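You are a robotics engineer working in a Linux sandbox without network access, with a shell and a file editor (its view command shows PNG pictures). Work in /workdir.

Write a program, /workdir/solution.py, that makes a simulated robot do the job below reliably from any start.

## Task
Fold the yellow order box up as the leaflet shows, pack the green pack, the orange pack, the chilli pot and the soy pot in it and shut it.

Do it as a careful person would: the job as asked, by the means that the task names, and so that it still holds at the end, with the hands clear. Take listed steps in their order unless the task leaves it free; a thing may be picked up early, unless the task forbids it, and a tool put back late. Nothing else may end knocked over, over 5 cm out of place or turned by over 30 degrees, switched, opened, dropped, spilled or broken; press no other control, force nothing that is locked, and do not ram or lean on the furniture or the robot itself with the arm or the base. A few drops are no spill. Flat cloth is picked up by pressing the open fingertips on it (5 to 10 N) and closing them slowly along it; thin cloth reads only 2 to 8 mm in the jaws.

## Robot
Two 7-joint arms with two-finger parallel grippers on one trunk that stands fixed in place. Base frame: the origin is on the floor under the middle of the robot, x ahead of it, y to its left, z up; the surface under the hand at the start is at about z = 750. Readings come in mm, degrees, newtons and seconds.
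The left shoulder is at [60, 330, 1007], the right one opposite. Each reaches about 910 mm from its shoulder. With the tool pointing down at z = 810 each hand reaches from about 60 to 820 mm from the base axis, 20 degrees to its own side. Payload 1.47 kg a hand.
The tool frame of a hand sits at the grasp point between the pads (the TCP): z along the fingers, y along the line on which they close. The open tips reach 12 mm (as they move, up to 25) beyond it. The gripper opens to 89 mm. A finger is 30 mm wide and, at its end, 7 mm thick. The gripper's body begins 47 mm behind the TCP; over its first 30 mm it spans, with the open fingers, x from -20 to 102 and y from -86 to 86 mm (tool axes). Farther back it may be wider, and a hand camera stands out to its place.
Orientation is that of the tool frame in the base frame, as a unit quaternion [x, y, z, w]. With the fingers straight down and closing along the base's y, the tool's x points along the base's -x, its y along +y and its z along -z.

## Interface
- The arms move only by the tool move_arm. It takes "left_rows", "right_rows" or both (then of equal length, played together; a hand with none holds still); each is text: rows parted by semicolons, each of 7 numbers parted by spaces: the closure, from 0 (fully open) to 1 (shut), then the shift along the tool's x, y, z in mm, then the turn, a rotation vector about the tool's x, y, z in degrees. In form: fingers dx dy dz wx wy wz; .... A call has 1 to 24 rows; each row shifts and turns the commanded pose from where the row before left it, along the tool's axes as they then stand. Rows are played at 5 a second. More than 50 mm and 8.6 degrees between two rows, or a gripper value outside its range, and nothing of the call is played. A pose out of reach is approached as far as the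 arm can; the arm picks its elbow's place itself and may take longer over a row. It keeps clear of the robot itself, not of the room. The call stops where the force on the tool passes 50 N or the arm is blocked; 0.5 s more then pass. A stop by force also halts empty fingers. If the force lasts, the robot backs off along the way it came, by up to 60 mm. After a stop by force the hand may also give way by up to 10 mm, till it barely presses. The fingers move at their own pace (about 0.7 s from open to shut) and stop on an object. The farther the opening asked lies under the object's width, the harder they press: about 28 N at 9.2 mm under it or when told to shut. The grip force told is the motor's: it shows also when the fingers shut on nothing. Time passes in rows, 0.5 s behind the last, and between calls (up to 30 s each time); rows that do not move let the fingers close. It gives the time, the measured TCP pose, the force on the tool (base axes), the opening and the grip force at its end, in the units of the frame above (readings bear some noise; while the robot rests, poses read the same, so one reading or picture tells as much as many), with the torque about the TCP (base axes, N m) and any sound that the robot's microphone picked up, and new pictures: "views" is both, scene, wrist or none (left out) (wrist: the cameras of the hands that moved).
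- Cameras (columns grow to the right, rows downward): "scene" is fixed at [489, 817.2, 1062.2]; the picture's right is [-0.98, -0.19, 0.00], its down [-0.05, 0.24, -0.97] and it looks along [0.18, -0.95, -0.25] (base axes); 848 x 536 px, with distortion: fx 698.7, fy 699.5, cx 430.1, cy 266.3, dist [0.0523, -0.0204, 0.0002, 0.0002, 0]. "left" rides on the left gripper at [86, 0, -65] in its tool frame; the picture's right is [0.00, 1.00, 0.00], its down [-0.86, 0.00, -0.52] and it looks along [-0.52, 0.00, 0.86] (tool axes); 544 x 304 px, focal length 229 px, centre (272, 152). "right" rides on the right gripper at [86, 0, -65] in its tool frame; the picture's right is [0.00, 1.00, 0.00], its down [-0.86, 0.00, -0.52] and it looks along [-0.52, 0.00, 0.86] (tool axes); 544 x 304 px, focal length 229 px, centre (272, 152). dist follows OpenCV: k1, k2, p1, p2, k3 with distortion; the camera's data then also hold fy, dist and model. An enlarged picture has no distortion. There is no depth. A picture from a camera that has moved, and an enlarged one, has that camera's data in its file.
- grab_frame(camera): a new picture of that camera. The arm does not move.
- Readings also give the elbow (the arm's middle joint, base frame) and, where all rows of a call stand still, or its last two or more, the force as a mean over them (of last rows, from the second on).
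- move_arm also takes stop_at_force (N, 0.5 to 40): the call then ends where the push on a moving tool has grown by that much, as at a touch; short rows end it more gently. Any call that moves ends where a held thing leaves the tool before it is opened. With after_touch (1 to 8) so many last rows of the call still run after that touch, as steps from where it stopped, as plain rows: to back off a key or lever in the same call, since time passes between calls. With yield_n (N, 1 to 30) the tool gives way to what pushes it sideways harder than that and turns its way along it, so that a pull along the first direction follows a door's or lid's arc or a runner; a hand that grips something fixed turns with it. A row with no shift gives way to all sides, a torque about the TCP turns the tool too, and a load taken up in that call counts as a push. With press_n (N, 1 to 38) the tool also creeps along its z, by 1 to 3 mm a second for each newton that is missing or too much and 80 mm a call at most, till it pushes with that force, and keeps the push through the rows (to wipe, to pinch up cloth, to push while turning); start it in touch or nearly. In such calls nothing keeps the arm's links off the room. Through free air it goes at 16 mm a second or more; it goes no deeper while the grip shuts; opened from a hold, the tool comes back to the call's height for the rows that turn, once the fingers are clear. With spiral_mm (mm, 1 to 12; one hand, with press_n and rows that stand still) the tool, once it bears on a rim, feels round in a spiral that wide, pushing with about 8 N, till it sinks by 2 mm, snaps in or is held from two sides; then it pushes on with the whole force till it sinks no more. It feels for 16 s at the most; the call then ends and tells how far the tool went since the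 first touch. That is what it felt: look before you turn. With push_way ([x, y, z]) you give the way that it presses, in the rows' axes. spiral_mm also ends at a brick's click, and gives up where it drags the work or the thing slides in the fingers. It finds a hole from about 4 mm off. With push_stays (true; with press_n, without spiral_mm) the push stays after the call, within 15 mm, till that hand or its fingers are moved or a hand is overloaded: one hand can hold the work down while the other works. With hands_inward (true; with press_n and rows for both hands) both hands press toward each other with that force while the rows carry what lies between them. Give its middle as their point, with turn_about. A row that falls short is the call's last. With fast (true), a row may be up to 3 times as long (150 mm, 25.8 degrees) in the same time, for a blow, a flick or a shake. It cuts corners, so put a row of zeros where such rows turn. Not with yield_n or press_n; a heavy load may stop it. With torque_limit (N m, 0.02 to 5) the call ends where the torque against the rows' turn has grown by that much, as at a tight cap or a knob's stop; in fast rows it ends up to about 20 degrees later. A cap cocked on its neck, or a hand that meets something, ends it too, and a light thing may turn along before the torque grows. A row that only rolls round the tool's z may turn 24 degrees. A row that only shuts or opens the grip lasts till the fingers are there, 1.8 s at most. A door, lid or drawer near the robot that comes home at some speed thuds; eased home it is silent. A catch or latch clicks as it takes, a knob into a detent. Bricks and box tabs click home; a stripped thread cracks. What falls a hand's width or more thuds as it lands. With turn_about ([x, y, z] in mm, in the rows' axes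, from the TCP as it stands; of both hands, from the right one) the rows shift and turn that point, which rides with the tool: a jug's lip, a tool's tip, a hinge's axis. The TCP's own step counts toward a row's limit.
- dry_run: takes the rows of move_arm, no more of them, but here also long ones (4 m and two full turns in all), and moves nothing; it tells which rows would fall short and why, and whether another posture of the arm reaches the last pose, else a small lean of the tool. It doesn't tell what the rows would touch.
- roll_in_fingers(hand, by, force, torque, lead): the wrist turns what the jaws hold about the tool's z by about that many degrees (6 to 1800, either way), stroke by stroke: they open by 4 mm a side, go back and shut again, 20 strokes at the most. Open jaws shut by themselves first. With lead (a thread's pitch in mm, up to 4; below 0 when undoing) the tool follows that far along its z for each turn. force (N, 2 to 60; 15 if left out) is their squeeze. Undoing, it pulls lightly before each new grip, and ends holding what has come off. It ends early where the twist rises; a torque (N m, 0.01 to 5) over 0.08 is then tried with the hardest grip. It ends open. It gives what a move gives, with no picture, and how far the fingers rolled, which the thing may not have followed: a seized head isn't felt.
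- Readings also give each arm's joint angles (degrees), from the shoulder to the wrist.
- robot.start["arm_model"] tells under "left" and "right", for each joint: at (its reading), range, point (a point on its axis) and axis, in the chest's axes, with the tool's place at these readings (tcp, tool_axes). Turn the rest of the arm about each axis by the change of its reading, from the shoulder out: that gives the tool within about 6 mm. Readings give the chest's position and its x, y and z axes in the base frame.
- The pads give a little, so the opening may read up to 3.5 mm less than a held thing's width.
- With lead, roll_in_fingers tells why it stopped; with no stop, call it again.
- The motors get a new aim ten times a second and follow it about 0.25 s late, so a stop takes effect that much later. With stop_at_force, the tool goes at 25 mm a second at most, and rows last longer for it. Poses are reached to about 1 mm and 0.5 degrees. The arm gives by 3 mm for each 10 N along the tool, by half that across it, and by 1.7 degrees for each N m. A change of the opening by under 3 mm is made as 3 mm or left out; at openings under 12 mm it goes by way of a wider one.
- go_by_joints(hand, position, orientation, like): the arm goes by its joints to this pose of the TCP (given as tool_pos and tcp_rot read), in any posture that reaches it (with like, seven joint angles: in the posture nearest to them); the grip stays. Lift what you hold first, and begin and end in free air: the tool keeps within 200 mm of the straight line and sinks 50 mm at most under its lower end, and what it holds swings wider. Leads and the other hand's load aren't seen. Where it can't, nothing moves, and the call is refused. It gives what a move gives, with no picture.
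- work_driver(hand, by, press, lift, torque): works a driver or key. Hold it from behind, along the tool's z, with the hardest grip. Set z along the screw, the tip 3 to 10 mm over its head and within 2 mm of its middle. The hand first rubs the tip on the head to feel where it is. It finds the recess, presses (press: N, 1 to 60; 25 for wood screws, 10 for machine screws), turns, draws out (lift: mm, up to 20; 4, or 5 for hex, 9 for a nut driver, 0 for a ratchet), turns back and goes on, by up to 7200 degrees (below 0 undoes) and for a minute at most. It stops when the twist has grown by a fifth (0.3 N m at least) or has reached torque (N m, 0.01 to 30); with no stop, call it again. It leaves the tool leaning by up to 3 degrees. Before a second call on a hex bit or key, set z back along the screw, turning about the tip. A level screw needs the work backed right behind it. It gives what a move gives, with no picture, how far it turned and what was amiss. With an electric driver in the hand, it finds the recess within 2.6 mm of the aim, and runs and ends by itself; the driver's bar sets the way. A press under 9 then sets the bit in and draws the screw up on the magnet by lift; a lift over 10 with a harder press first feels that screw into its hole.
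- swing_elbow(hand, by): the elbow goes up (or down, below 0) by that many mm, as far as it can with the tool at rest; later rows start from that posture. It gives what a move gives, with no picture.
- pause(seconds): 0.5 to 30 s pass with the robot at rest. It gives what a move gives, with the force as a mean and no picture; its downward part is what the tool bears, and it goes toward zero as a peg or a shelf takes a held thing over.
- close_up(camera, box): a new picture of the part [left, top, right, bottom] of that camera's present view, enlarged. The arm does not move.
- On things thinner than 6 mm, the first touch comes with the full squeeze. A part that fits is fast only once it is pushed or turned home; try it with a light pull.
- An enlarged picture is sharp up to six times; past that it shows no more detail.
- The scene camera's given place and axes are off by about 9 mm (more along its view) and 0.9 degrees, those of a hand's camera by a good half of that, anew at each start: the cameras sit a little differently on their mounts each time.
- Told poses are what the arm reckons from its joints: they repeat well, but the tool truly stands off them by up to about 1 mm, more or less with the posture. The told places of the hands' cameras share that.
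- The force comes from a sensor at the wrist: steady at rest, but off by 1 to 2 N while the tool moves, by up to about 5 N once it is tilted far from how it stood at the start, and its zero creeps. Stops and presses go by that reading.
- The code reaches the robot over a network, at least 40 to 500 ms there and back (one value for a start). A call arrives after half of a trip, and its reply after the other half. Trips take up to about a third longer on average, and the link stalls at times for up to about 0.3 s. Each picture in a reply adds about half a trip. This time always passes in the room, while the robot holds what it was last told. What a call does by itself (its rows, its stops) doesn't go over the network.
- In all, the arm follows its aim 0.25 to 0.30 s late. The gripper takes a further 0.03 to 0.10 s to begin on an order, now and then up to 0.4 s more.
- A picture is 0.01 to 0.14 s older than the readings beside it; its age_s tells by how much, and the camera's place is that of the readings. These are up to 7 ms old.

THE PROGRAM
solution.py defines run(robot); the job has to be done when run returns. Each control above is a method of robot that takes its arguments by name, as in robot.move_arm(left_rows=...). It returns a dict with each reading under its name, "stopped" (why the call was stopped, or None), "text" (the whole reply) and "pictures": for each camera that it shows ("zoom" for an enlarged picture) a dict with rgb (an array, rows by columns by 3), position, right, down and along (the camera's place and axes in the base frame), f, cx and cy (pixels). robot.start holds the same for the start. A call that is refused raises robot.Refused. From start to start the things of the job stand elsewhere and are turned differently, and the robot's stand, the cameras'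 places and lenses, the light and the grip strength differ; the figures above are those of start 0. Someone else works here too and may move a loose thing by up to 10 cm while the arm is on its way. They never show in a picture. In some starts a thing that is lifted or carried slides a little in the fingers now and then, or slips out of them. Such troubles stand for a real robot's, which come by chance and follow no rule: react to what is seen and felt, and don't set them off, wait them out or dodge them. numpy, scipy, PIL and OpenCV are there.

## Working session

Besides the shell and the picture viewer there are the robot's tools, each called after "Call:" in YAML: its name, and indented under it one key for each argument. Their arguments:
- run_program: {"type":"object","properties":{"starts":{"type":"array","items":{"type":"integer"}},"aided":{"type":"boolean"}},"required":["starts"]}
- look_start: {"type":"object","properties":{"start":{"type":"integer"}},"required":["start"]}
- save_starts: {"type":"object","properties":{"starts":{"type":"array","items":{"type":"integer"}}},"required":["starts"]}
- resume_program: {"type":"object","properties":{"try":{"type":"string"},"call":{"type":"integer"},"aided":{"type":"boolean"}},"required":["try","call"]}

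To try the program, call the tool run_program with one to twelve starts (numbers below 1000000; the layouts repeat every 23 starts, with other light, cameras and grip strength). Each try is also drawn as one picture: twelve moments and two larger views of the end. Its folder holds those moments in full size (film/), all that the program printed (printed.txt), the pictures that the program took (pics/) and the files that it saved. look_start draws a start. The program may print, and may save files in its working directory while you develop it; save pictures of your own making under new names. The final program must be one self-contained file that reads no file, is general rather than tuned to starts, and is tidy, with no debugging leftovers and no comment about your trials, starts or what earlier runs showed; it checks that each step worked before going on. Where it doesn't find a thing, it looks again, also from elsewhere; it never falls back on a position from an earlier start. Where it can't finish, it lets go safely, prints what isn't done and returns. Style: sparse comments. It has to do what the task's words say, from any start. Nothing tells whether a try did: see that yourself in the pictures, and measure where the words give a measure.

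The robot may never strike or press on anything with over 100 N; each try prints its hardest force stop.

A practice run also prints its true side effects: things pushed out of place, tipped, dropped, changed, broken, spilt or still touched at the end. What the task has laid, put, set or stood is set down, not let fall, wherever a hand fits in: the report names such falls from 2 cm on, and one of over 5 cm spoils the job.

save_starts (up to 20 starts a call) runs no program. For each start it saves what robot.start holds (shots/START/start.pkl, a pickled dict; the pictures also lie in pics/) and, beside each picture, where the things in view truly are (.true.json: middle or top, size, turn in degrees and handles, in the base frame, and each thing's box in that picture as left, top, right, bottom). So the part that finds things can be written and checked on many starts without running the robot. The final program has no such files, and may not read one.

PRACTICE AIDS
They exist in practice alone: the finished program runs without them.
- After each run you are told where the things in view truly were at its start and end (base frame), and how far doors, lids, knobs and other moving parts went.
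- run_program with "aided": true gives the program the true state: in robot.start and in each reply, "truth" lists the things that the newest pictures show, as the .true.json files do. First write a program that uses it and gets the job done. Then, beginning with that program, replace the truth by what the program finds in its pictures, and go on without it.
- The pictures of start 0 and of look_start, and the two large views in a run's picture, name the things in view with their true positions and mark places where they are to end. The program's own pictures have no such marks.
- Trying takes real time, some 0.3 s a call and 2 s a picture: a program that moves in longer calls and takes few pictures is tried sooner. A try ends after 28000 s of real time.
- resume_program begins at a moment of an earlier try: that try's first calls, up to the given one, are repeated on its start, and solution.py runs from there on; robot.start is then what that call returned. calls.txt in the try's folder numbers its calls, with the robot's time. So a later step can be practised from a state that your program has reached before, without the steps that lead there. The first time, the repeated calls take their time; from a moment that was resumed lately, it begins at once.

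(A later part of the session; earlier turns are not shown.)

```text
truly, parts that move: yellow order box left inner wall turns from 90 (shut) to 0 (open) degrees: 0 at the start, 0 to 91.1 on the way, 89.9 at the end; yellow order box right inner wall turns from 90 (shut) to 0 (open) degrees: 0 at the start, -0.2 to 93 on the way, 90.8 at the end; yellow order box left wall top turns from 90 (shut) to 0 (open) degrees: 0 at the start, 0 to 102.9 on the way, 89.4 at the end; yellow order box right back ear turns from 90 (shut) to 0 (open) degrees: 0 at the start, -64.7 to 153 on the way, 89.5 at the end; yellow order box right wall top turns from 90 (shut) to 0 (open) degrees: 0 at the start, -0.3 to 101.4 on the way, 89.3 at the end; yellow order box left outer wall turns from 90 (shut) to 0 (open) degrees: -0 at the start, -0 to 90.4 on the way, 89.5 at the end; yellow order box right lid wing turns from 90 (shut) to 0 (open) degrees: 0 at the start, 0 to 172 on the way, 95 at the end; yellow order box right outer wall turns from 90 (shut) to 0 (open) degrees: -0 at the start, -0 to 90.4 on the way, 89.6 at the end
The box is folded, packed and shut.

start 58: the program ran to its end; ended at 1108 s after 453 calls; force stops 0; side effects: none; picture: runs/051_start58/film.png
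truly, at the start (base frame, mm): yellow order box middle [563.0, -90.0, 751.0], turned -109.0 degrees; green pack middle [574.0, 252.0, 764.0], turned -99.0 degrees; yellow order box inside top [567.0, -92.0, 752.0], turned -109.0 degrees; orange pack middle [604.0, -354.0, 764.0], turned -105.0 degrees; chilli pot middle [716.0, 268.0, 764.0], turned -53.0 degrees; soy pot middle [704.0, -352.0, 764.0], turned -103.0 degrees; yellow order box left front ear middle [522.0, 53.0, 751.0], turned to -0.0 degrees (shut 90.0, open 0.0); yellow order box front wall middle [481.0, -62.0, 751.0], turned to 0.0 degrees (shut 90.0, open 0.0); yellow order box left wall top middle [615.0, 59.0, 751.0], turned to 0.0 degrees (shut 90.0, open 0.0); yellow order box left outer wall middle [605.0, 30.0, 751.0], turned to -0.0 degrees (shut 90.0, open 0.0); yellow order box left inner wall middle [625.0, 87.0, 751.0], turned to 0.0 degrees (shut 90.0, open 0.0)
truly, at the end (base frame, mm): yellow order box right wall top middle [529.0, -117.0, 808.0], turned to 87.1 degrees (shut 90.0, open 0.0); yellow order box left wall top middle [546.0, 75.0, 808.0], turned to 95.5 degrees (shut 90.0, open 0.0); yellow order box right outer wall middle [529.0, -119.0, 780.0], turned to 89.5 degrees (shut 90.0, open 0.0); yellow order box right lid wing middle [529.0, -108.0, 785.0], turned to 95.9 degrees (shut 90.0, open 0.0); yellow order box left outer wall middle [546.0, 77.0, 780.0], turned to 89.6 degrees (shut 90.0, open 0.0); yellow order box right inner wall middle [530.0, -114.0, 780.0], turned to 92.2 degrees (shut 90.0, open 0.0); yellow order box left lid wing middle [544.0, 64.0, 785.0], turned to 103.2 degrees (shut 90.0, open 0.0); yellow order box left inner wall middle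 [546.0, 72.0, 780.0], turned to 83.7 degrees (shut 90.0, open 0.0); yellow order box left front ear middle [513.0, 78.0, 778.0], turned to 89.5 degrees (shut 90.0, open 0.0); yellow order box lid middle [538.0, -21.0, 806.0], turned to 91.0 degrees (shut 90.0, open 0.0); yellow order box back wall middle [595.0, -26.0, 780.0], turned to 91.1 degrees (shut 90.0, open 0.0); yellow order box front wall middle [479.0, -16.0, 779.0], turned to 89.3 degrees (shut 90.0, open 0.0); yellow order box tuck flap middle [481.0, -16.0, 778.0], turned to 88.6 degrees (shut 90.0, open 0.0)
truly, parts that move: yellow order box left front ear turns from 90 (shut) to 0 (open) degrees: -0 at the start, -0.1 to 159.1 on the way, 89.5 at the end; yellow order box front wall turns from 90 (shut) to 0 (open) degrees: 0 at the start, 0 to 137 on the way, 89.3 at the end; yellow order box left wall top turns from 90 (shut) to 0 (open) degrees: 0 at the start, 0 to 103.4 on the way, 95.5 at the end; yellow order box left outer wall turns from 90 (shut) to 0 (open) degrees: -0 at the start, -0 to 90.4 on the way, 89.6 at the end; yellow order box left inner wall turns from 90 (shut) to 0 (open) degrees: 0 at the start, 0 to 102.9 on the way, 83.7 at the end; yellow order box left back ear turns from 90 (shut) to 0 (open) degrees: 0 at the start, -50.7 to 152.5 on the way, 89.5 at the end; yellow order box back wall turns from 90 (shut) to 0 (open) degrees: -0 at the start, -0 to 159.4 on the way, 91.1 at the end; yellow order box left lid wing turns from 90 (shut) to 0 (open) degrees: 0 at the start, 0 to 172 on the way, 103.2 at the end
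The box is folded, packed and shut.

start 60: the program ran to its end; ended at 1008 s after 418 calls; force stops 0; side effects: none; picture: runs/051_start60/film.png
truly, at the start (base frame, mm): yellow order box middle [558.0, 54.0, 751.0], turned -106.0 degrees; green pack middle [603.0, 325.0, 764.0], turned -109.0 degrees; yellow order box inside top [562.0, 53.0, 752.0], turned -106.0 degrees; orange pack middle [571.0, -280.0, 764.0], turned -127.0 degrees; chilli pot middle [704.0, 361.0, 764.0], turned -100.0 degrees; soy pot middle [709.0, -263.0, 764.0], turned -94.0 degrees; yellow order box right front ear middle [443.0, -40.0, 751.0], turned to -0.0 degrees (shut 90.0, open 0.0); yellow order box right inner wall middle [507.0, -127.0, 751.0], turned to 0.0 degrees (shut 90.0, open 0.0); yellow order box right wall top middle [516.0, -98.0, 751.0], turned to 0.0 degrees (shut 90.0, open 0.0); yellow order box right outer wall middle [524.0, -68.0, 751.0], turned to -0.0 degrees (shut 90.0, open 0.0); yellow order box front wall middle [474.0, 77.0, 751.0], turned to 0.0 degrees (shut 90.0, open 0.0); yellow order box right back ear middle [608.0, -86.0, 751.0], turned to 0.0 degrees (shut 90.0, open 0.0)
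truly, at the end (base frame, mm): yellow order box right wall top middle [541.0, -62.0, 808.0], turned to 86.4 degrees (shut 90.0, open 0.0); yellow order box left wall top middle [542.0, 130.0, 808.0], turned to 88.3 degrees (shut 90.0, open 0.0); yellow order box right outer wall middle [541.0, -65.0, 780.0], turned to 89.5 degrees (shut 90.0, open 0.0); yellow order box right lid wing middle [540.0, -51.0, 785.0], turned to 102.8 degrees (shut 90.0, open 0.0); yellow order box right inner wall middle [541.0, -60.0, 780.0], turned to 92.9 degrees (shut 90.0, open 0.0); yellow order box left outer wall middle [542.0, 132.0, 780.0], turned to 89.5 degrees (shut 90.0, open 0.0); yellow order box left lid wing middle [541.0, 119.0, 785.0], turned to 102.0 degrees (shut 90.0, open 0.0); yellow order box left inner wall middle [542.0, 127.0, 780.0], turned to 90.9 degrees (shut 90.0, open 0.0); yellow order box lid middle [542.0, 34.0, 806.0], turned to 91.0 degrees (shut 90.0, open 0.0); yellow order box back wall middle [599.0, 33.0, 780.0], turned to 91.0 degrees (shut 90.0, open 0.0); yellow order box front wall middle [483.0, 34.0, 779.0], turned to 89.3 degrees (shut 90.0, open 0.0)
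truly, parts that move: yellow order box right front ear turns from 90 (shut) to 0 (open) degrees: -0 at the start, -0 to 158.7 on the way, 89.5 at the end; yellow order box right inner wall turns from 90 (shut) to 0 (open) degrees: 0 at the start, -0.1 to 110.3 on the way, 92.9 at the end; yellow order box right wall top turns from 90 (shut) to 0 (open) degrees: 0 at the start, -0.2 to 87.8 on the way, 86.4 at the end; yellow order box right outer wall turns from 90 (shut) to 0 (open) degrees: -0 at the start, -0 to 90.4 on the way, 89.5 at the end; yellow order box front wall turns from 90 (shut) to 0 (open) degrees: 0 at the start, 0 to 135 on the way, 89.3 at the end; yellow order box right back ear turns from 90 (shut) to 0 (open) degrees: 0 at the start, -49.8 to 149.2 on the way, 89.5 at the end; yellow order box right lid wing turns from 90 (shut) to 0 (open) degrees: 0 at the start, 0 to 172 on the way, 102.8 at the end; yellow order box back wall turns from 90 (shut) to 0 (open) degrees: -0 at the start, -0 to 159.3 on the way, 91 at the end
The box is folded, packed and shut.

start 46: the program ran to its end; ended at 1746 s after 640 calls; force stops 0; side effects: none; picture: runs/051_start46/film.png
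truly, at the start (base frame, mm): yellow order box middle [614.0, -117.0, 751.0], turned 16.0 degrees; green pack middle [527.0, 298.0, 764.0], turned -103.0 degrees; yellow order box inside top [613.0, -113.0, 752.0], turned 16.0 degrees; orange pack middle [521.0, -351.0, 764.0], turned -71.0 degrees; chilli pot middle [666.0, 297.0, 764.0], turned -119.0 degrees; soy pot middle [667.0, -305.0, 764.0], turned -76.0 degrees; yellow order box tuck flap middle [542.0, 129.0, 751.0], turned to -0.0 degrees (shut 90.0, open 0.0); yellow order box left lid wing middle [458.0, 20.0, 751.0], turned to 0.0 degrees (shut 90.0, open 0.0); yellow order box lid middle [566.0, 49.0, 751.0], turned to 0.0 degrees (shut 90.0, open 0.0); yellow order box left inner wall middle [434.0, -170.0, 751.0], turned to 0.0 degrees (shut 90.0, open 0.0); yellow order box left wall top middle [463.0, -161.0, 751.0], turned to 0.0 degrees (shut 90.0, open 0.0); yellow order box left outer wall middle [493.0, -153.0, 751.0], turned to -0.0 degrees (shut 90.0, open 0.0); yellow order box left front ear middle [522.0, -233.0, 751.0], turned to -0.0 degrees (shut 90.0, open 0.0); yellow order box back wall middle [590.0, -33.0, 751.0], turned to -0.0 degrees (shut 90.0, open 0.0); yellow order box right lid wing middle [672.0, 83.0, 751.0], turned to 0.0 degrees (shut 90.0, open 0.0); yellow order box left back ear middle [474.0, -69.0, 751.0], turned to 0.0 degrees (shut 90.0, open 0.0)
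truly, at the end (base frame, mm): yellow order box middle [473.0, -13.0, 751.0], turned -98.0 degrees; green pack middle [489.0, 47.0, 766.0], turned 82.0 degrees; yellow order box inside top [477.0, -14.0, 752.0], turned -98.0 degrees; orange pack middle [468.0, -75.0, 766.0], turned 83.0 degrees; chilli pot middle [504.0, -18.0, 766.0], turned 120.0 degrees; soy pot middle [474.0, -274.0, 767.0], turned -10.0 degrees; yellow order box right lid wing middle [516.0, -132.0, 867.0], turned to 0.4 degrees (shut 90.0, open 0.0); yellow order box left lid wing middle [546.0, 89.0, 867.0], turned to 0.0 degrees (shut 90.0, open 0.0); yellow order box tuck flap middle [531.0, -21.0, 948.0], turned to 0.5 degrees (shut 90.0, open 0.0); yellow order box left wall top middle [486.0, 82.0, 808.0], turned to 92.8 degrees (shut 90.0, open 0.0); yellow order box right wall top middle [460.0, -109.0, 808.0], turned to 89.5 degrees (shut 90.0, open 0.0); yellow order box lid middle [531.0, -21.0, 865.0], turned to 0.6 degrees (shut 90.0, open 0.0); yellow order box left outer wall middle [486.0, 84.0, 780.0], turned to 89.6 degrees (shut 90.0, open 0.0); yellow order box right back ear middle [492.0, -113.0, 778.0], turned to 89.5 degrees (shut 90.0, open 0.0); yellow order box left inner wall middle [486.0, 80.0, 780.0], turned to 87.3 degrees (shut 90.0, open 0.0); yellow order box right outer wall middle [459.0, -111.0, 780.0], turned to 89.5 degrees (shut 90.0, open 0.0)
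truly, parts that move: yellow order box tuck flap turns from 90 (shut) to 0 (open) degrees: -0 at the start, -0 to 0.5 on the way, 0.5 at the end; yellow order box left lid wing turns from 90 (shut) to 0 (open) degrees: 0 at the start, 0 to 0 on the way, 0 at the end; yellow order box lid turns from 90 (shut) to 0 (open) degrees: 0 at the start, -4.7 to 7 on the way, 0.6 at the end; yellow order box left inner wall turns from 90 (shut) to 0 (open) degrees: 0 at the start, 0 to 87.3 on the way, 87.3 at the end; yellow order box left wall top turns from 90 (shut) to 0 (open) degrees: 0 at the start, 0 to 103.4 on the way, 92.8 at the end; yellow order box left outer wall turns from 90 (shut) to 0 (open) degrees: -0 at the start, -0 to 90.4 on the way, 89.6 at the end; yellow order box left front ear turns from 90 (shut) to 0 (open) degrees: -0 at the start, -0.1 to 159.7 on the way, 89.5 at the end; yellow order box back wall turns from 90 (shut) to 0 (open) degrees: -0 at the start, -0 to 164.7 on the way, 89.5 at the end
The soy pot slipped out of the fingers.
Interrupted: the soy pot could not be gripped
Interrupted: the soy pot could not be gripped
Interrupted: the soy pot could not be gripped
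Interrupted: the soy pot could not be gripped
Interrupted: the soy pot could not be gripped
Interrupted: the soy pot could not be gripped
Interrupted: the soy pot could not be gripped
Interrupted: the soy pot could not be gripped
Stopped: the soy pot did not come to lie in its place. Not done: packing; folding the lid's flaps; shutting the lid; .

start 47: the program ran to its end; ended at 1258 s after 505 calls; force stops 0; side effects: none; picture: runs/051_start47/film.png
truly, at the start (base frame, mm): yellow order box middle [465.0, -111.0, 751.0], turned -67.0 degrees; green pack middle [431.0, 215.0, 764.0], turned -92.0 degrees; yellow order box inside top [469.0, -109.0, 752.0], turned -67.0 degrees; orange pack middle [448.0, -406.0, 764.0], turned -82.0 degrees; chilli pot middle [585.0, 243.0, 764.0], turned -112.0 degrees; soy pot middle [564.0, -361.0, 764.0], turned -86.0 degrees; yellow order box left back ear middle [496.0, 35.0, 751.0], turned to 0.0 degrees (shut 90.0, open 0.0); yellow order box left inner wall middle [391.0, 62.0, 751.0], turned to 0.0 degrees (shut 90.0, open 0.0); yellow order box left wall top middle [403.0, 34.0, 751.0], turned to 0.0 degrees (shut 90.0, open 0.0); yellow order box left outer wall middle [415.0, 6.0, 751.0], turned to -0.0 degrees (shut 90.0, open 0.0); yellow order box left lid wing middle [582.0, 60.0, 751.0], turned to 0.0 degrees (shut 90.0, open 0.0); yellow order box right front ear middle [434.0, -256.0, 751.0], turned to -0.0 degrees (shut 90.0, open 0.0); yellow order box left front ear middle [339.0, -32.0, 751.0], turned to -0.0 degrees (shut 90.0, open 0.0); yellow order box front wall middle [385.0, -145.0, 751.0], turned to 0.0 degrees (shut 90.0, open 0.0); yellow order box back wall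 middle [545.0, -77.0, 751.0], turned to -0.0 degrees (shut 90.0, open 0.0); yellow order box right outer wall middle [515.0, -228.0, 751.0], turned to -0.0 degrees (shut 90.0, open 0.0)
truly, at the end (base frame, mm): yellow order box middle [521.0, -10.0, 751.0], turned -77.0 degrees; green pack middle [517.0, 51.0, 766.0], turned 104.0 degrees; orange pack middle [537.0, -38.0, 766.0], turned 105.0 degrees; chilli pot middle [548.0, 13.0, 766.0], turned 149.0 degrees; soy pot middle [503.0, 1.0, 766.0], turned 42.0 degrees; yellow order box left lid wing middle [504.0, 73.0, 838.0], turned to 103.2 degrees (shut 90.0, open 0.0); yellow order box right lid wing middle [543.0, -93.0, 838.0], turned to 101.2 degrees (shut 90.0, open 0.0); yellow order box left wall top middle [499.0, 84.0, 808.0], turned to 87.9 degrees (shut 90.0, open 0.0); yellow order box right wall top middle [543.0, -104.0, 808.0], turned to 90.0 degrees (shut 90.0, open 0.0); yellow order box tuck flap middle [479.0, -20.0, 884.0], turned to 69.8 degrees (shut 90.0, open 0.0); yellow order box left outer wall middle [498.0, 86.0, 780.0], turned to 89.5 degrees (shut 90.0, open 0.0); yellow order box lid middle [540.0, -6.0, 851.0], turned to 41.3 degrees (shut 90.0, open 0.0); yellow order box right outer wall middle [543.0, -106.0, 780.0], turned to 89.5 degrees (shut 90.0, open 0.0); yellow order box right inner wall middle [542.0, -101.0, 780.0], turned to 89.3 degrees (shut 90.0, open 0.0); yellow order box back wall middle [577.0, 3.0, 780.0], turned to 90.7 degrees (shut 90.0, open 0.0); yellow order box front wall middle [464.0, -24.0, 779.0], turned to 89.4 degrees (shut 90.0, open 0.0)
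truly, parts that move: yellow order box left back ear turns from 90 (shut) to 0 (open) degrees: 0 at the start, -48 to 149 on the way, 89.5 at the end; yellow order box left inner wall turns from 90 (shut) to 0 (open) degrees: 0 at the start, 0 to 104.7 on the way, 91.9 at the end; yellow order box left wall top turns from 90 (shut) to 0 (open) degrees: 0 at the start, 0 to 103.6 on the way, 87.9 at the end; yellow order box left outer wall turns from 90 (shut) to 0 (open) degrees: -0 at the start, -0 to 90.4 on the way, 89.5 at the end; yellow order box left lid wing turns from 90 (shut) to 0 (open) degrees: 0 at the start, 0 to 172 on the way, 103.2 at the end; yellow order box right front ear turns from 90 (shut) to 0 (open) degrees: -0 at the start, -0 to 159 on the way, 89.5 at the end; yellow order box left front ear turns from 90 (shut) to 0 (open) degrees: -0 at the start, -0.1 to 157.4 on the way, 89.5 at the end; yellow order box front wall turns from 90 (shut) to 0 (open) degrees: 0 at the start, 0 to 135.5 on the way, 89.4 at the end
No click was heard from the right wall; a look will tell whether it stays up.
Stopped: the lid does not stay shut. Not done: shutting the lid; .

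start 48: the program ran to its end; ended at 1118 s after 464 calls; force stops 0; side effects: none; picture: runs/051_start48/film.png
truly, at the start (base frame, mm): yellow order box middle [578.0, 7.0, 751.0], turned -72.0 degrees; green pack middle [574.0, 370.0, 764.0], turned -93.0 degrees; yellow order box inside top [581.0, 9.0, 752.0], turned -72.0 degrees; orange pack middle [572.0, -253.0, 764.0], turned -82.0 degrees; chilli pot middle [687.0, 326.0, 764.0], turned -64.0 degrees; soy pot middle [707.0, -308.0, 764.0], turned -113.0 degrees; yellow order box right front ear middle [535.0, -135.0, 751.0], turned to -0.0 degrees (shut 90.0, open 0.0); yellow order box left inner wall middle [518.0, 186.0, 751.0], turned to 0.0 degrees (shut 90.0, open 0.0); yellow order box front wall middle [495.0, -20.0, 751.0], turned to 0.0 degrees (shut 90.0, open 0.0); yellow order box left front ear middle [458.0, 96.0, 751.0], turned to -0.0 degrees (shut 90.0, open 0.0); yellow order box left wall top middle [528.0, 157.0, 751.0], turned to 0.0 degrees (shut 90.0, open 0.0); yellow order box left outer wall middle [538.0, 128.0, 751.0], turned to -0.0 degrees (shut 90.0, open 0.0); yellow order box right outer wall middle [617.0, -113.0, 751.0], turned to -0.0 degrees (shut 90.0, open 0.0); yellow order box right wall top middle [627.0, -142.0, 751.0], turned to 0.0 degrees (shut 90.0, open 0.0); yellow order box right inner wall middle [637.0, -171.0, 751.0], turned to 0.0 degrees (shut 90.0, open 0.0); yellow order box left back ear middle [620.0, 150.0, 751.0], turned to 0.0 degrees (shut 90.0, open 0.0)
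truly, at the end (base frame, mm): yellow order box middle [599.0, 41.0, 751.0], turned -93.0 degrees; green pack middle [615.0, 95.0, 766.0], turned 84.0 degrees; orange pack middle [599.0, -6.0, 766.0], turned 90.0 degrees; chilli pot middle [634.0, 42.0, 766.0], turned 173.0 degrees; soy pot middle [584.0, 43.0, 766.0], turned -16.0 degrees; yellow order box right lid wing middle [595.0, -47.0, 837.0], turned to 95.9 degrees (shut 90.0, open 0.0); yellow order box left lid wing middle [606.0, 126.0, 838.0], turned to 103.1 degrees (shut 90.0, open 0.0); yellow order box right wall top middle [593.0, -55.0, 808.0], turned to 86.6 degrees (shut 90.0, open 0.0); yellow order box left wall top middle [604.0, 137.0, 808.0], turned to 95.4 degrees (shut 90.0, open 0.0); yellow order box tuck flap middle [555.0, 44.0, 882.0], turned to 70.8 degrees (shut 90.0, open 0.0); yellow order box right outer wall middle [593.0, -57.0, 780.0], turned to 89.5 degrees (shut 90.0, open 0.0); yellow order box right inner wall middle [593.0, -52.0, 780.0], turned to 92.6 degrees (shut 90.0, open 0.0); yellow order box left outer wall middle [604.0, 140.0, 780.0], turned to 89.6 degrees (shut 90.0, open 0.0); yellow order box lid middle [617.0, 40.0, 850.0], turned to 41.7 degrees (shut 90.0, open 0.0); yellow order box front wall middle [540.0, 45.0, 779.0], turned to 89.9 degrees (shut 90.0, open 0.0)
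truly, parts that move: yellow order box right front ear turns from 90 (shut) to 0 (open) degrees: -0 at the start, -0 to 159.2 on the way, 89.5 at the end; yellow order box left inner wall turns from 90 (shut) to 0 (open) degrees: 0 at the start, 0 to 102 on the way, 83.8 at the end; yellow order box front wall turns from 90 (shut) to 0 (open) degrees: 0 at the start, 0 to 133.6 on the way, 89.9 at the end; yellow order box left front ear turns from 90 (shut) to 0 (open) degrees: -0 at the start, -0 to 158.9 on the way, 89.5 at the end; yellow order box left wall top turns from 90 (shut) to 0 (open) degrees: 0 at the start, 0 to 103.1 on the way, 95.4 at the end; yellow order box left outer wall turns from 90 (shut) to 0 (open) degrees: -0 at the start, -0.1 to 90.4 on the way, 89.6 at the end; yellow order box right outer wall turns from 90 (shut) to 0 (open) degrees: -0 at the start, -0 to 90.4 on the way, 89.5 at the end; yellow order box right wall top turns from 90 (shut) to 0 (open) degrees: 0 at the start, -0.2 to 88.1 on the way, 86.6 at the end
Stopped: the lid does not stay shut. Not done: shutting the lid; .

start 50: the program ran to its end; ended at 1186 s after 491 calls; force stops 0; side effects: none; picture: runs/051_start50/film.png
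truly, at the start (base frame, mm): yellow order box middle [535.0, -71.0, 751.0], turned -137.0 degrees; green pack middle [504.0, 264.0, 764.0], turned -73.0 degrees; yellow order box inside top [538.0, -74.0, 752.0], turned -137.0 degrees; orange pack middle [490.0, -355.0, 764.0], turned -95.0 degrees; chilli pot middle [602.0, 249.0, 764.0], turned -114.0 degrees; soy pot middle [633.0, -379.0, 764.0], turned -113.0 degrees; yellow order box right lid wing middle [574.0, -275.0, 751.0], turned to 0.0 degrees (shut 90.0, open 0.0); yellow order box right back ear middle [505.0, -217.0, 751.0], turned to 0.0 degrees (shut 90.0, open 0.0); yellow order box tuck flap middle [710.0, -257.0, 751.0], turned to -0.0 degrees (shut 90.0, open 0.0); yellow order box lid middle [653.0, -197.0, 751.0], turned to 0.0 degrees (shut 90.0, open 0.0); yellow order box right inner wall middle [398.0, -200.0, 751.0], turned to 0.0 degrees (shut 90.0, open 0.0); yellow order box left front ear middle [565.0, 75.0, 751.0], turned to -0.0 degrees (shut 90.0, open 0.0); yellow order box right wall top middle [420.0, -179.0, 751.0], turned to 0.0 degrees (shut 90.0, open 0.0); yellow order box back wall middle [595.0, -134.0, 751.0], turned to -0.0 degrees (shut 90.0, open 0.0); yellow order box right outer wall middle [442.0, -158.0, 751.0], turned to -0.0 degrees (shut 90.0, open 0.0); yellow order box front wall middle [475.0, -8.0, 751.0], turned to 0.0 degrees (shut 90.0, open 0.0)
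truly, at the end (base frame, mm): yellow order box left wall top middle [481.0, 77.0, 808.0], turned to 89.9 degrees (shut 90.0, open 0.0); yellow order box right wall top middle [477.0, -115.0, 808.0], turned to 89.3 degrees (shut 90.0, open 0.0); yellow order box left outer wall middle [481.0, 79.0, 780.0], turned to 89.5 degrees (shut 90.0, open 0.0); yellow order box left lid wing middle [479.0, 66.0, 785.0], turned to 103.2 degrees (shut 90.0, open 0.0); yellow order box left inner wall middle [481.0, 74.0, 780.0], turned to 89.4 degrees (shut 90.0, open 0.0); yellow order box right outer wall middle [477.0, -118.0, 780.0], turned to 89.6 degrees (shut 90.0, open 0.0); yellow order box right lid wing middle [476.0, -105.0, 785.0], turned to 101.5 degrees (shut 90.0, open 0.0); yellow order box right inner wall middle [477.0, -113.0, 780.0], turned to 90.9 degrees (shut 90.0, open 0.0); yellow order box left front ear middle [448.0, 78.0, 778.0], turned to 89.5 degrees (shut 90.0, open 0.0); yellow order box lid middle [479.0, -19.0, 806.0], turned to 90.9 degrees (shut 90.0, open 0.0); yellow order box back wall middle [537.0, -20.0, 780.0], turned to 91.2 degrees (shut 90.0, open 0.0); yellow order box front wall middle [420.0, -18.0, 779.0], turned to 89.3 degrees (shut 90.0, open 0.0); yellow order box tuck flap middle [422.0, -18.0, 778.0], turned to 88.7 degrees (shut 90.0, open 0.0)
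truly, parts that move: yellow order box right lid wing turns from 90 (shut) to 0 (open) degrees: 0 at the start, 0 to 172 on the way, 101.5 at the end; yellow order box right back ear turns from 90 (shut) to 0 (open) degrees: 0 at the start, -55.1 to 151.6 on the way, 89.5 at the end; yellow order box tuck flap turns from 90 (shut) to 0 (open) degrees: -0 at the start, -0.9 to 136.8 on the way, 88.7 at the end; yellow order box lid turns from 90 (shut) to 0 (open) degrees: 0 at the start, -1.7 to 90.9 on the way, 90.9 at the end; yellow order box right inner wall turns from 90 (shut) to 0 (open) degrees: 0 at the start, -0.2 to 92.2 on the way, 90.9 at the end; yellow order box left front ear turns from 90 (shut) to 0 (open) degrees: -0 at the start, -0.1 to 159.1 on the way, 89.5 at the end; yellow order box right wall top turns from 90 (shut) to 0 (open) degrees: 0 at the start, -0.3 to 102.3 on the way, 89.3 at the end; yellow order box back wall turns from 90 (shut) to 0 (open) degrees: -0 at the start, -0 to 160.8 on the way, 91.2 at the end
The box is folded, packed and shut.

start 51: the program ran to its end; ended at 1036 s after 448 calls; force stops 0; side effects: none; picture: runs/051_start51/film.png
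truly, at the start (base frame, mm): yellow order box middle [489.0, -76.0, 751.0], turned -63.0 degrees; green pack middle [425.0, 264.0, 764.0], turned -89.0 degrees; yellow order box inside top [493.0, -75.0, 752.0], turned -63.0 degrees; orange pack middle [443.0, -301.0, 764.0], turned -115.0 degrees; chilli pot middle [545.0, 316.0, 764.0], turned -77.0 degrees; soy pot middle [591.0, -357.0, 764.0], turned -58.0 degrees; yellow order box left inner wall middle [404.0, 91.0, 751.0], turned to 0.0 degrees (shut 90.0, open 0.0); yellow order box left wall top middle [418.0, 64.0, 751.0], turned to 0.0 degrees (shut 90.0, open 0.0); yellow order box left back ear middle [510.0, 71.0, 751.0], turned to 0.0 degrees (shut 90.0, open 0.0); yellow order box left outer wall middle [432.0, 37.0, 751.0], turned to -0.0 degrees (shut 90.0, open 0.0); yellow order box left lid wing middle [595.0, 102.0, 751.0], turned to 0.0 degrees (shut 90.0, open 0.0); yellow order box left front ear middle [358.0, -7.0, 751.0], turned to -0.0 degrees (shut 90.0, open 0.0); yellow order box right front ear middle [468.0, -224.0, 751.0], turned to -0.0 degrees (shut 90.0, open 0.0); yellow order box back wall middle [567.0, -37.0, 751.0], turned to -0.0 degrees (shut 90.0, open 0.0); yellow order box front wall middle [412.0, -116.0, 751.0], turned to 0.0 degrees (shut 90.0, open 0.0); yellow order box lid middle [643.0, 2.0, 751.0], turned to -0.0 degrees (shut 90.0, open 0.0)
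truly, at the end (base frame, mm): yellow order box right wall top middle [484.0, -112.0, 808.0], turned to 87.2 degrees (shut 90.0, open 0.0); yellow order box left wall top middle [483.0, 80.0, 808.0], turned to 88.5 degrees (shut 90.0, open 0.0); yellow order box right outer wall middle [484.0, -114.0, 780.0], turned to 89.5 degrees (shut 90.0, open 0.0); yellow order box right lid wing middle [483.0, -104.0, 785.0], turned to 95.4 degrees (shut 90.0, open 0.0); yellow order box left outer wall middle [483.0, 83.0, 780.0], turned to 89.5 degrees (shut 90.0, open 0.0); yellow order box right inner wall middle [484.0, -109.0, 780.0], turned to 92.0 degrees (shut 90.0, open 0.0); yellow order box left lid wing middle [482.0, 69.0, 785.0], turned to 102.8 degrees (shut 90.0, open 0.0); yellow order box left inner wall middle [483.0, 78.0, 780.0], turned to 90.7 degrees (shut 90.0, open 0.0); yellow order box lid middle [483.0, -16.0, 806.0], turned to 91.2 degrees (shut 90.0, open 0.0); yellow order box back wall middle [541.0, -16.0, 780.0], turned to 90.9 degrees (shut 90.0, open 0.0); yellow order box front wall middle [424.0, -16.0, 779.0], turned to 89.3 degrees (shut 90.0, open 0.0)
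truly, parts that move: yellow order box left inner wall turns from 90 (shut) to 0 (open) degrees: 0 at the start, 0 to 92 on the way, 90.7 at the end; yellow order box left wall top turns from 90 (shut) to 0 (open) degrees: 0 at the start, 0 to 103.2 on the way, 88.5 at the end; yellow order box left back ear turns from 90 (shut) to 0 (open) degrees: 0 at the start, -50.7 to 152 on the way, 89.5 at the end; yellow order box left outer wall turns from 90 (shut) to 0 (open) degrees: -0 at the start, -0 to 90.4 on the way, 89.5 at the end; yellow order box left lid wing turns from 90 (shut) to 0 (open) degrees: 0 at the start, 0 to 172 on the way, 102.8 at the end; yellow order box left front ear turns from 90 (shut) to 0 (open) degrees: -0 at the start, -0.1 to 158.4 on the way, 89.5 at the end; yellow order box right front ear turns from 90 (shut) to 0 (open) degrees: -0 at the start, -0.1 to 158.6 on the way, 89.5 at the end; yellow order box back wall turns from 90 (shut) to 0 (open) degrees: -0 at the start, -0 to 159.8 on the way, 90.9 at the end
The box is folded, packed and shut.

start 52: the program ran to its end; ended at 1068 s after 458 calls; force stops 0; side effects: none; picture: runs/051_start52/film.png
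truly, at the start (base frame, mm): yellow order box middle [521.0, -105.0, 751.0], turned -37.0 degrees; green pack middle [476.0, 271.0, 764.0], turned -88.0 degrees; yellow order box inside top [523.0, -102.0, 752.0], turned -37.0 degrees; orange pack middle [504.0, -332.0, 764.0], turned -81.0 degrees; chilli pot middle [626.0, 304.0, 764.0], turned -85.0 degrees; soy pot middle [627.0, -317.0, 764.0], turned -81.0 degrees; yellow order box front wall middle [468.0, -174.0, 751.0], turned to 0.0 degrees (shut 90.0, open 0.0); yellow order box right front ear middle [565.0, -247.0, 751.0], turned to -0.0 degrees (shut 90.0, open 0.0); yellow order box left front ear middle [372.0, -99.0, 751.0], turned to -0.0 degrees (shut 90.0, open 0.0); yellow order box left back ear middle [476.0, 37.0, 751.0], turned to 0.0 degrees (shut 90.0, open 0.0); yellow order box left lid wing middle [539.0, 101.0, 751.0], turned to 0.0 degrees (shut 90.0, open 0.0); yellow order box right outer wall middle [621.0, -183.0, 751.0], turned to -0.0 degrees (shut 90.0, open 0.0); yellow order box left inner wall middle [371.0, 9.0, 751.0], turned to -0.0 degrees (shut 90.0, open 0.0); yellow order box right wall top middle [646.0, -201.0, 751.0], turned to 0.0 degrees (shut 90.0, open 0.0); yellow order box left outer wall middle [420.0, -28.0, 751.0], turned to -0.0 degrees (shut 90.0, open 0.0); yellow order box left wall top middle [395.0, -9.0, 751.0], turned to -0.0 degrees (shut 90.0, open 0.0)
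truly, at the end (base frame, mm): yellow order box right wall top middle [478.0, -112.0, 808.0], turned to 87.4 degrees (shut 90.0, open 0.0); yellow order box left wall top middle [471.0, 81.0, 808.0], turned to 89.2 degrees (shut 90.0, open 0.0); yellow order box right outer wall middle [478.0, -114.0, 780.0], turned to 89.5 degrees (shut 90.0, open 0.0); yellow order box right lid wing middle [477.0, -104.0, 785.0], turned to 94.8 degrees (shut 90.0, open 0.0); yellow order box right inner wall middle [478.0, -109.0, 780.0], turned to 91.8 degrees (shut 90.0, open 0.0); yellow order box left outer wall middle [471.0, 83.0, 780.0], turned to 89.5 degrees (shut 90.0, open 0.0); yellow order box left lid wing middle [470.0, 69.0, 785.0], turned to 103.2 degrees (shut 90.0, open 0.0); yellow order box left inner wall middle [471.0, 78.0, 780.0], turned to 90.1 degrees (shut 90.0, open 0.0); yellow order box lid middle [475.0, -16.0, 806.0], turned to 91.4 degrees (shut 90.0, open 0.0); yellow order box back wall middle [532.0, -13.0, 780.0], turned to 90.7 degrees (shut 90.0, open 0.0); yellow order box front wall middle [416.0, -18.0, 779.0], turned to 89.3 degrees (shut 90.0, open 0.0)
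truly, parts that move: yellow order box front wall turns from 90 (shut) to 0 (open) degrees: 0 at the start, 0 to 135.3 on the way, 89.3 at the end; yellow order box right front ear turns from 90 (shut) to 0 (open) degrees: -0 at the start, -0.1 to 157.6 on the way, 89.5 at the end; yellow order box left front ear turns from 90 (shut) to 0 (open) degrees: -0 at the start, -0.1 to 158.7 on the way, 89.5 at the end; yellow order box left back ear turns from 90 (shut) to 0 (open) degrees: 0 at the start, -51.3 to 150.7 on the way, 89.5 at the end; yellow order box left lid wing turns from 90 (shut) to 0 (open) degrees: 0 at the start, 0 to 172 on the way, 103.2 at the end; yellow order box right outer wall turns from 90 (shut) to 0 (open) degrees: -0 at the start, -0.1 to 90.4 on the way, 89.5 at the end; yellow order box left inner wall turns from 90 (shut) to 0 (open) degrees: -0 at the start, -0 to 91.2 on the way, 90.1 at the end; yellow order box right wall top turns from 90 (shut) to 0 (open) degrees: 0 at the start, -0.3 to 88.9 on the way, 87.4 at the end
The box is folded, packed and shut.

start 53: the program ran to its end; ended at 1486 s after 616 calls; force stops 0; side effects: none; picture: runs/051_start53/film.png
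truly, at the start (base frame, mm): yellow order box middle [404.0, 35.0, 751.0], turned -91.0 degrees; green pack middle [376.0, 365.0, 764.0], turned -74.0 degrees; yellow order box inside top [408.0, 35.0, 752.0], turned -91.0 degrees; orange pack middle [400.0, -249.0, 764.0], turned -84.0 degrees; chilli pot middle [490.0, 389.0, 764.0], turned -97.0 degrees; soy pot middle [499.0, -221.0, 764.0], turned -116.0 degrees; yellow order box right back ear middle [487.0, -88.0, 751.0], turned to 0.0 degrees (shut 90.0, open 0.0); yellow order box right outer wall middle [402.0, -92.0, 751.0], turned to -0.0 degrees (shut 90.0, open 0.0); yellow order box right wall top middle [401.0, -123.0, 751.0], turned to 0.0 degrees (shut 90.0, open 0.0); yellow order box right inner wall middle [401.0, -153.0, 751.0], turned to 0.0 degrees (shut 90.0, open 0.0); yellow order box right lid wing middle [577.0, -80.0, 751.0], turned to 0.0 degrees (shut 90.0, open 0.0); yellow order box right front ear middle [316.0, -86.0, 751.0], turned to -0.0 degrees (shut 90.0, open 0.0); yellow order box back wall middle [491.0, 33.0, 751.0], turned to -0.0 degrees (shut 90.0, open 0.0); yellow order box lid middle [577.0, 32.0, 751.0], turned to -0.0 degrees (shut 90.0, open 0.0); yellow order box front wall middle [317.0, 36.0, 751.0], turned to 0.0 degrees (shut 90.0, open 0.0); yellow order box left inner wall middle [407.0, 223.0, 751.0], turned to 0.0 degrees (shut 90.0, open 0.0)
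truly, at the end (base frame, mm): yellow order box middle [484.0, 56.0, 751.0], turned -90.0 degrees; green pack middle [486.0, 118.0, 766.0], turned -90.0 degrees; yellow order box inside top [488.0, 56.0, 752.0], turned -90.0 degrees; orange pack middle [490.0, -7.0, 766.0], turned 90.0 degrees; chilli pot middle [513.0, 57.0, 766.0], turned 135.0 degrees; soy pot middle [465.0, -203.0, 767.0], turned -41.0 degrees; yellow order box left lid wing middle [544.0, 167.0, 867.0], turned to -0.7 degrees (shut 90.0, open 0.0); yellow order box right lid wing middle [544.0, -55.0, 867.0], turned to 0.1 degrees (shut 90.0, open 0.0); yellow order box tuck flap middle [545.0, 56.0, 948.0], turned to 0.5 degrees (shut 90.0, open 0.0); yellow order box left wall top middle [484.0, 152.0, 808.0], turned to 91.0 degrees (shut 90.0, open 0.0); yellow order box right wall top middle [484.0, -40.0, 808.0], turned to 86.1 degrees (shut 90.0, open 0.0); yellow order box left outer wall middle [484.0, 155.0, 780.0], turned to 89.5 degrees (shut 90.0, open 0.0); yellow order box lid middle [544.0, 56.0, 865.0], turned to 0.0 degrees (shut 90.0, open 0.0); yellow order box left back ear middle [517.0, 152.0, 778.0], turned to 89.5 degrees (shut 90.0, open 0.0); yellow order box right outer wall middle [484.0, -42.0, 780.0], turned to 89.5 degrees (shut 90.0, open 0.0); yellow order box left inner wall middle [484.0, 150.0, 780.0], turned to 88.6 degrees (shut 90.0, open 0.0)
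truly, parts that move: yellow order box right back ear turns from 90 (shut) to 0 (open) degrees: 0 at the start, -65.1 to 146.9 on the way, 89.5 at the end; yellow order box right outer wall turns from 90 (shut) to 0 (open) degrees: -0 at the start, -0.1 to 90.4 on the way, 89.5 at the end; yellow order box right wall top turns from 90 (shut) to 0 (open) degrees: 0 at the start, -0.4 to 87.8 on the way, 86.1 at the end; yellow order box right inner wall turns from 90 (shut) to 0 (open) degrees: 0 at the start, -0.1 to 105.1 on the way, 93.2 at the end; yellow order box right lid wing turns from 90 (shut) to 0 (open) degrees: 0 at the start, 0 to 0.1 on the way, 0.1 at the end; yellow order box right front ear turns from 90 (shut) to 0 (open) degrees: -0 at the start, -0 to 158 on the way, 89.5 at the end; yellow order box back wall turns from 90 (shut) to 0 (open) degrees: -0 at the start, -0 to 164.1 on the way, 89.2 at the end; yellow order box lid turns from 90 (shut) to 0 (open) degrees: -0 at the start, -3.7 to 7.5 on the way, 0 at the end
The green pack slipped out of the fingers.
The soy pot slipped out of the fingers.
Interrupted: the soy pot could not be gripped
Interrupted: the soy pot could not be gripped
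Interrupted: the soy pot could not be gripped
Interrupted: the soy pot could not be gripped
Interrupted: the soy pot could not be gripped
Interrupted: the soy pot could not be gripped
Interrupted: the soy pot could not be gripped
Interrupted: the soy pot could not be gripped
Stopped: the soy pot did not come to lie in its place. Not done: packing; folding the lid's flaps; shutting the lid; .
```

```bash
cd /workdir; for r in 47 48; do sed -n '/^## packing/,$p' runs/051_start$r/log.txt | grep -v 'left the tool'| sed 's/| J.*//; s/  */ /g' | tail -42 | cut -c1-150; echo; done
```

```text
381 spot soy pot 0.81 at [468. -17.] e [ 1. -1.] tilt 0/0 z 751/766 yaw 0 
393 SURVEY q 0.86 at [485. -14.] -86 : | box [ 1 -1 0] 0 
393 spot green pack 0.76 at [489. 45.] e [3. 2.] 0 tilt 0/0 z 751/766 yaw 95 
393 spot orange pack 0.83 at [493. -69.] e [ 2. -2.] 1 tilt 0/0 z 751/766 yaw 95 
393 spot chilli pot 0.81 at [515. -14.] e [ 2. -1.] tilt 0/0 z 751/766 yaw 0 
393 spot soy pot 0.81 at [468. -17.] e [ 1. -1.] tilt 0/0 z 751/766 yaw 0 
405 SURVEY q 0.73 at [485. -14.] -86 : | box [ 1 -1 0] 0 
405 spot green pack 0.75 at [488. 43.] e [1. 3.] -1 tilt 0/0 z 751/766 yaw 95 
405 spot orange pack 0.83 at [494. -52.] e [ 3. -2.] 0 tilt 0/0 z 751/766 yaw 95 
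405 spot chilli pot 0.80 at [514. -3.] e [ 2. -1.] tilt 0/0 z 751/766 yaw 0 
405 spot soy pot 0.81 at [467. -4.] e [1. 3.] tilt 0/0 z 751/766 yaw 0 
417 SURVEY q 0.79 at [485. -14.] -86 : | box [ 1 -1 0] 0 
417 spot green pack 0.75 at [489. 47.] e [1. 2.] 0 tilt 0/0 z 751/766 yaw 95 
417 spot orange pack 0.83 at [494. -47.] e [ 2. -2.] 0 tilt 0/0 z 751/766 yaw 95 
417 spot chilli pot 0.81 at [514. 1.] e [ 1. -1.] tilt 0/0 z 751/766 yaw 0 
417 spot soy pot 0.81 at [467. -3.] e [ 1. -1.] tilt 0/0 z 751/766 yaw 0 
## folding the lid's flaps
426 wing pinched 7.1 27.3: Lwing=172 | box [1 1 0] -1 lF[-1 -3 1] rF[1 3 1] 
436 wing pinched 7.1 17.1: tuck=70 Rwing=172 | box [1 1 0] -1 lF[-2 -1 0] rF[ 1 -2 2] 
448 SURVEY q 0.98 at [489. -16.] -86 lid 7/9 tuck 70/70: Lwing=104 Rwing=102 lid=9 | box [ 0 -2 0] -0 
## shutting the lid
453 tuck in: back=91 tuck=114 lid=58 | box [0 5 0] -0 rF[ 0 -2 2] 
455 lid 72: tuck=104 lid=68 | box [1 3 0] -0 rF[ 1 -2 5] 
STOP 456 stopped in row 6 (right hand): the force on the tool changed by as muc
457 lid 89: | box [-1 0 0] -0 rF[ 0 -2 4] 
461 lid pressed: tuck=69 | box [-1 -4 0] -0 rF[ 0 -1 2] 
466 SURVEY q 0.82 at [486. -15.] -86 lid 41/40: lid=40 | box [ 0 -1 0] 0 
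471 tuck in: tuck=114 lid=59 | box [1 4 0] -1 rF[ 0 -1 1] 
473 lid 72: tuck=103 lid=68 | box [1 5 0] -1 rF[ 1 -1 4] 
STOP 474 stopped in row 6 (right hand): the force on the tool changed by as muc
475 lid 89: | box [0 1 0] 0 rF[-1 -1 3] 
STOP 478 stopped in row 11 (right hand): the force on the tool changed by as mu
479 lid pressed: tuck=69 | box [ 1 -3 0] -1 rF[0 0 3] 
486 SURVEY q 0.82 at [480. -17.] -86 lid 42/41: lid=41 | box [ 0 -1 0] -0 
491 tuck in: tuck=112 lid=60 | box [0 6 0] -0 rF[ 1 -1 1] 
493 lid 72: front=88 tuck=100 lid=63 | box [-1 7 0] -0 rF[ 4 0 14] 
STOP 494 stopped in row 6 (right hand): the force on the tool changed by as muc
495 lid 89: tuck=78 | box [-2 5 0] -1 rF[ 1 -1 1] 
499 lid pressed: tuck=87 lid=66 | box [-4 42 0] 9 rF[ 0 -1 1] 
504 SURVEY q 0.77 at [522. -10.] -77 lid 41/41: tuck=70 lid=41 | box [ 0 -1 0] -0 
FAILED Failed('the lid does not stay shut') 
505 end: | box [ 0 -1 0] -0 

322 spot chilli pot 0.39 at [688. 352.] e [-1. -2.] tilt 0/0 z 749/764 yaw 0 
324 spot chilli pot 0.82 at [689. 352.] e [ 0. -2.] tilt 0/0 z 749/764 yaw 0 
330 gripped 38.9 7.4: | box [-1 -1 0] 0 
333 carried True: | box [-1 -1 0] 0 
346 SURVEY q 0.88 at [536. 38.] -90 : | box [-1 -1 0] 0 
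346 spot chilli pot 0.80 at [567. 39.] e [1. 1.] tilt 0/0 z 751/766 yaw 0 
349 spot soy pot 0.70 at [ 706. -308.] e [-0. 0.] tilt 0/0 z 749/764 yaw 0 
354 gripped 38.3 7.9: | box [-1 -1 0] 0 rF[2 0 0] 
357 carried True: | box [-1 -1 0] 0 
366 SURVEY q 0.89 at [536. 38.] -90 : | box [-1 -1 0] 0 
366 spot soy pot 0.77 at [517. 36.] e [ 0. -3.] tilt 0/0 z 751/766 yaw 0 
378 SURVEY q 0.89 at [536. 38.] -90 : | box [-1 -1 0] 0 
378 spot green pack 0.74 at [543. 87.] e [ 0. -4.] 3 tilt 0/0 z 751/766 yaw 91 
378 spot orange pack 0.82 at [538. -10.] e [ 2. -4.] 0 tilt 0/0 z 751/766 yaw 93 
378 spot chilli pot 0.80 at [567. 42.] e [1. 1.] tilt 0/0 z 751/766 yaw 0 
378 spot soy pot 0.78 at [517. 41.] e [0. 2.] tilt 0/0 z 751/766 yaw 0 
## folding the lid's flaps
387 wing pinched 7.2 27.8: Lwing=172 | box [0 1 0] 0 rF[1 2 2] 
397 wing pinched 7.2 28.1: Rwing=172 tuck=71 | box [1 0 0] 0 lF[-1 0 0] rF[ 1 3 -1] 
409 SURVEY q 0.95 at [541. 36.] -90 lid 7/9 tuck 71/71: Rwing=96 Lwing=104 lid=9 | box [-1 -1 0] -1 
## shutting the lid
414 tuck in: back=91 lid=56 tuck=114 | box [-1 1 0] 0 rF[ 0 -1 2] 
416 lid 72: lid=68 | box [-1 -1 0] 0 rF[2 1 2] 
STOP 417 stopped in row 6 (right hand): the force on the tool changed by as muc
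418 lid 89: tuck=103 | box [-3 -8 0] 0 rF[2 1 1] 
422 lid pressed: tuck=70 | box [-5 -5 0] 0 rF[1 0 1] 
427 SURVEY q 0.83 at [536. 41.] -90 lid 40/40: lid=40 | box [0 0 0] -0 
432 tuck in: lid=60 tuck=111 | box [0 6 0] -0 rF[ 1 -1 0] 
434 lid 72: lid=68 tuck=103 | box [0 6 0] -0 rF[1 2 4] 
STOP 435 stopped in row 6 (right hand): the force on the tool changed by as muc
436 lid 89: | box [-2 1 0] -0 rF[2 0 1] 
STOP 439 stopped in row 13 (right hand): the force on the tool changed by as mu
440 lid pressed: tuck=71 | box [-3 21 0] -0 rF[1 1 2] 
445 SURVEY q 0.79 at [556. 43.] -90 lid 41/42: lid=42 | box [-1 1 0] -0 
450 tuck in: lid=60 tuck=110 | box [-1 7 0] -0 
452 lid 72: front=88 lid=63 tuck=101 | box [-1 8 0] -0 rF[ 5 0 13] 
STOP 453 stopped in row 6 (right hand): the force on the tool changed by as muc
454 lid 89: tuck=76 | box [1 6 0] -0 rF[3 0 1] 
458 lid pressed: front=90 tuck=89 | box [ 3 43 0] -3 rF[ 2 -1 0] 
463 SURVEY q 0.72 at [599. 41.] -93 lid 41/42: lid=42 tuck=71 | box [0 0 0] 0 
FAILED Failed('the lid does not stay shut') 
464 end: | box [0 0 0] 0 
```

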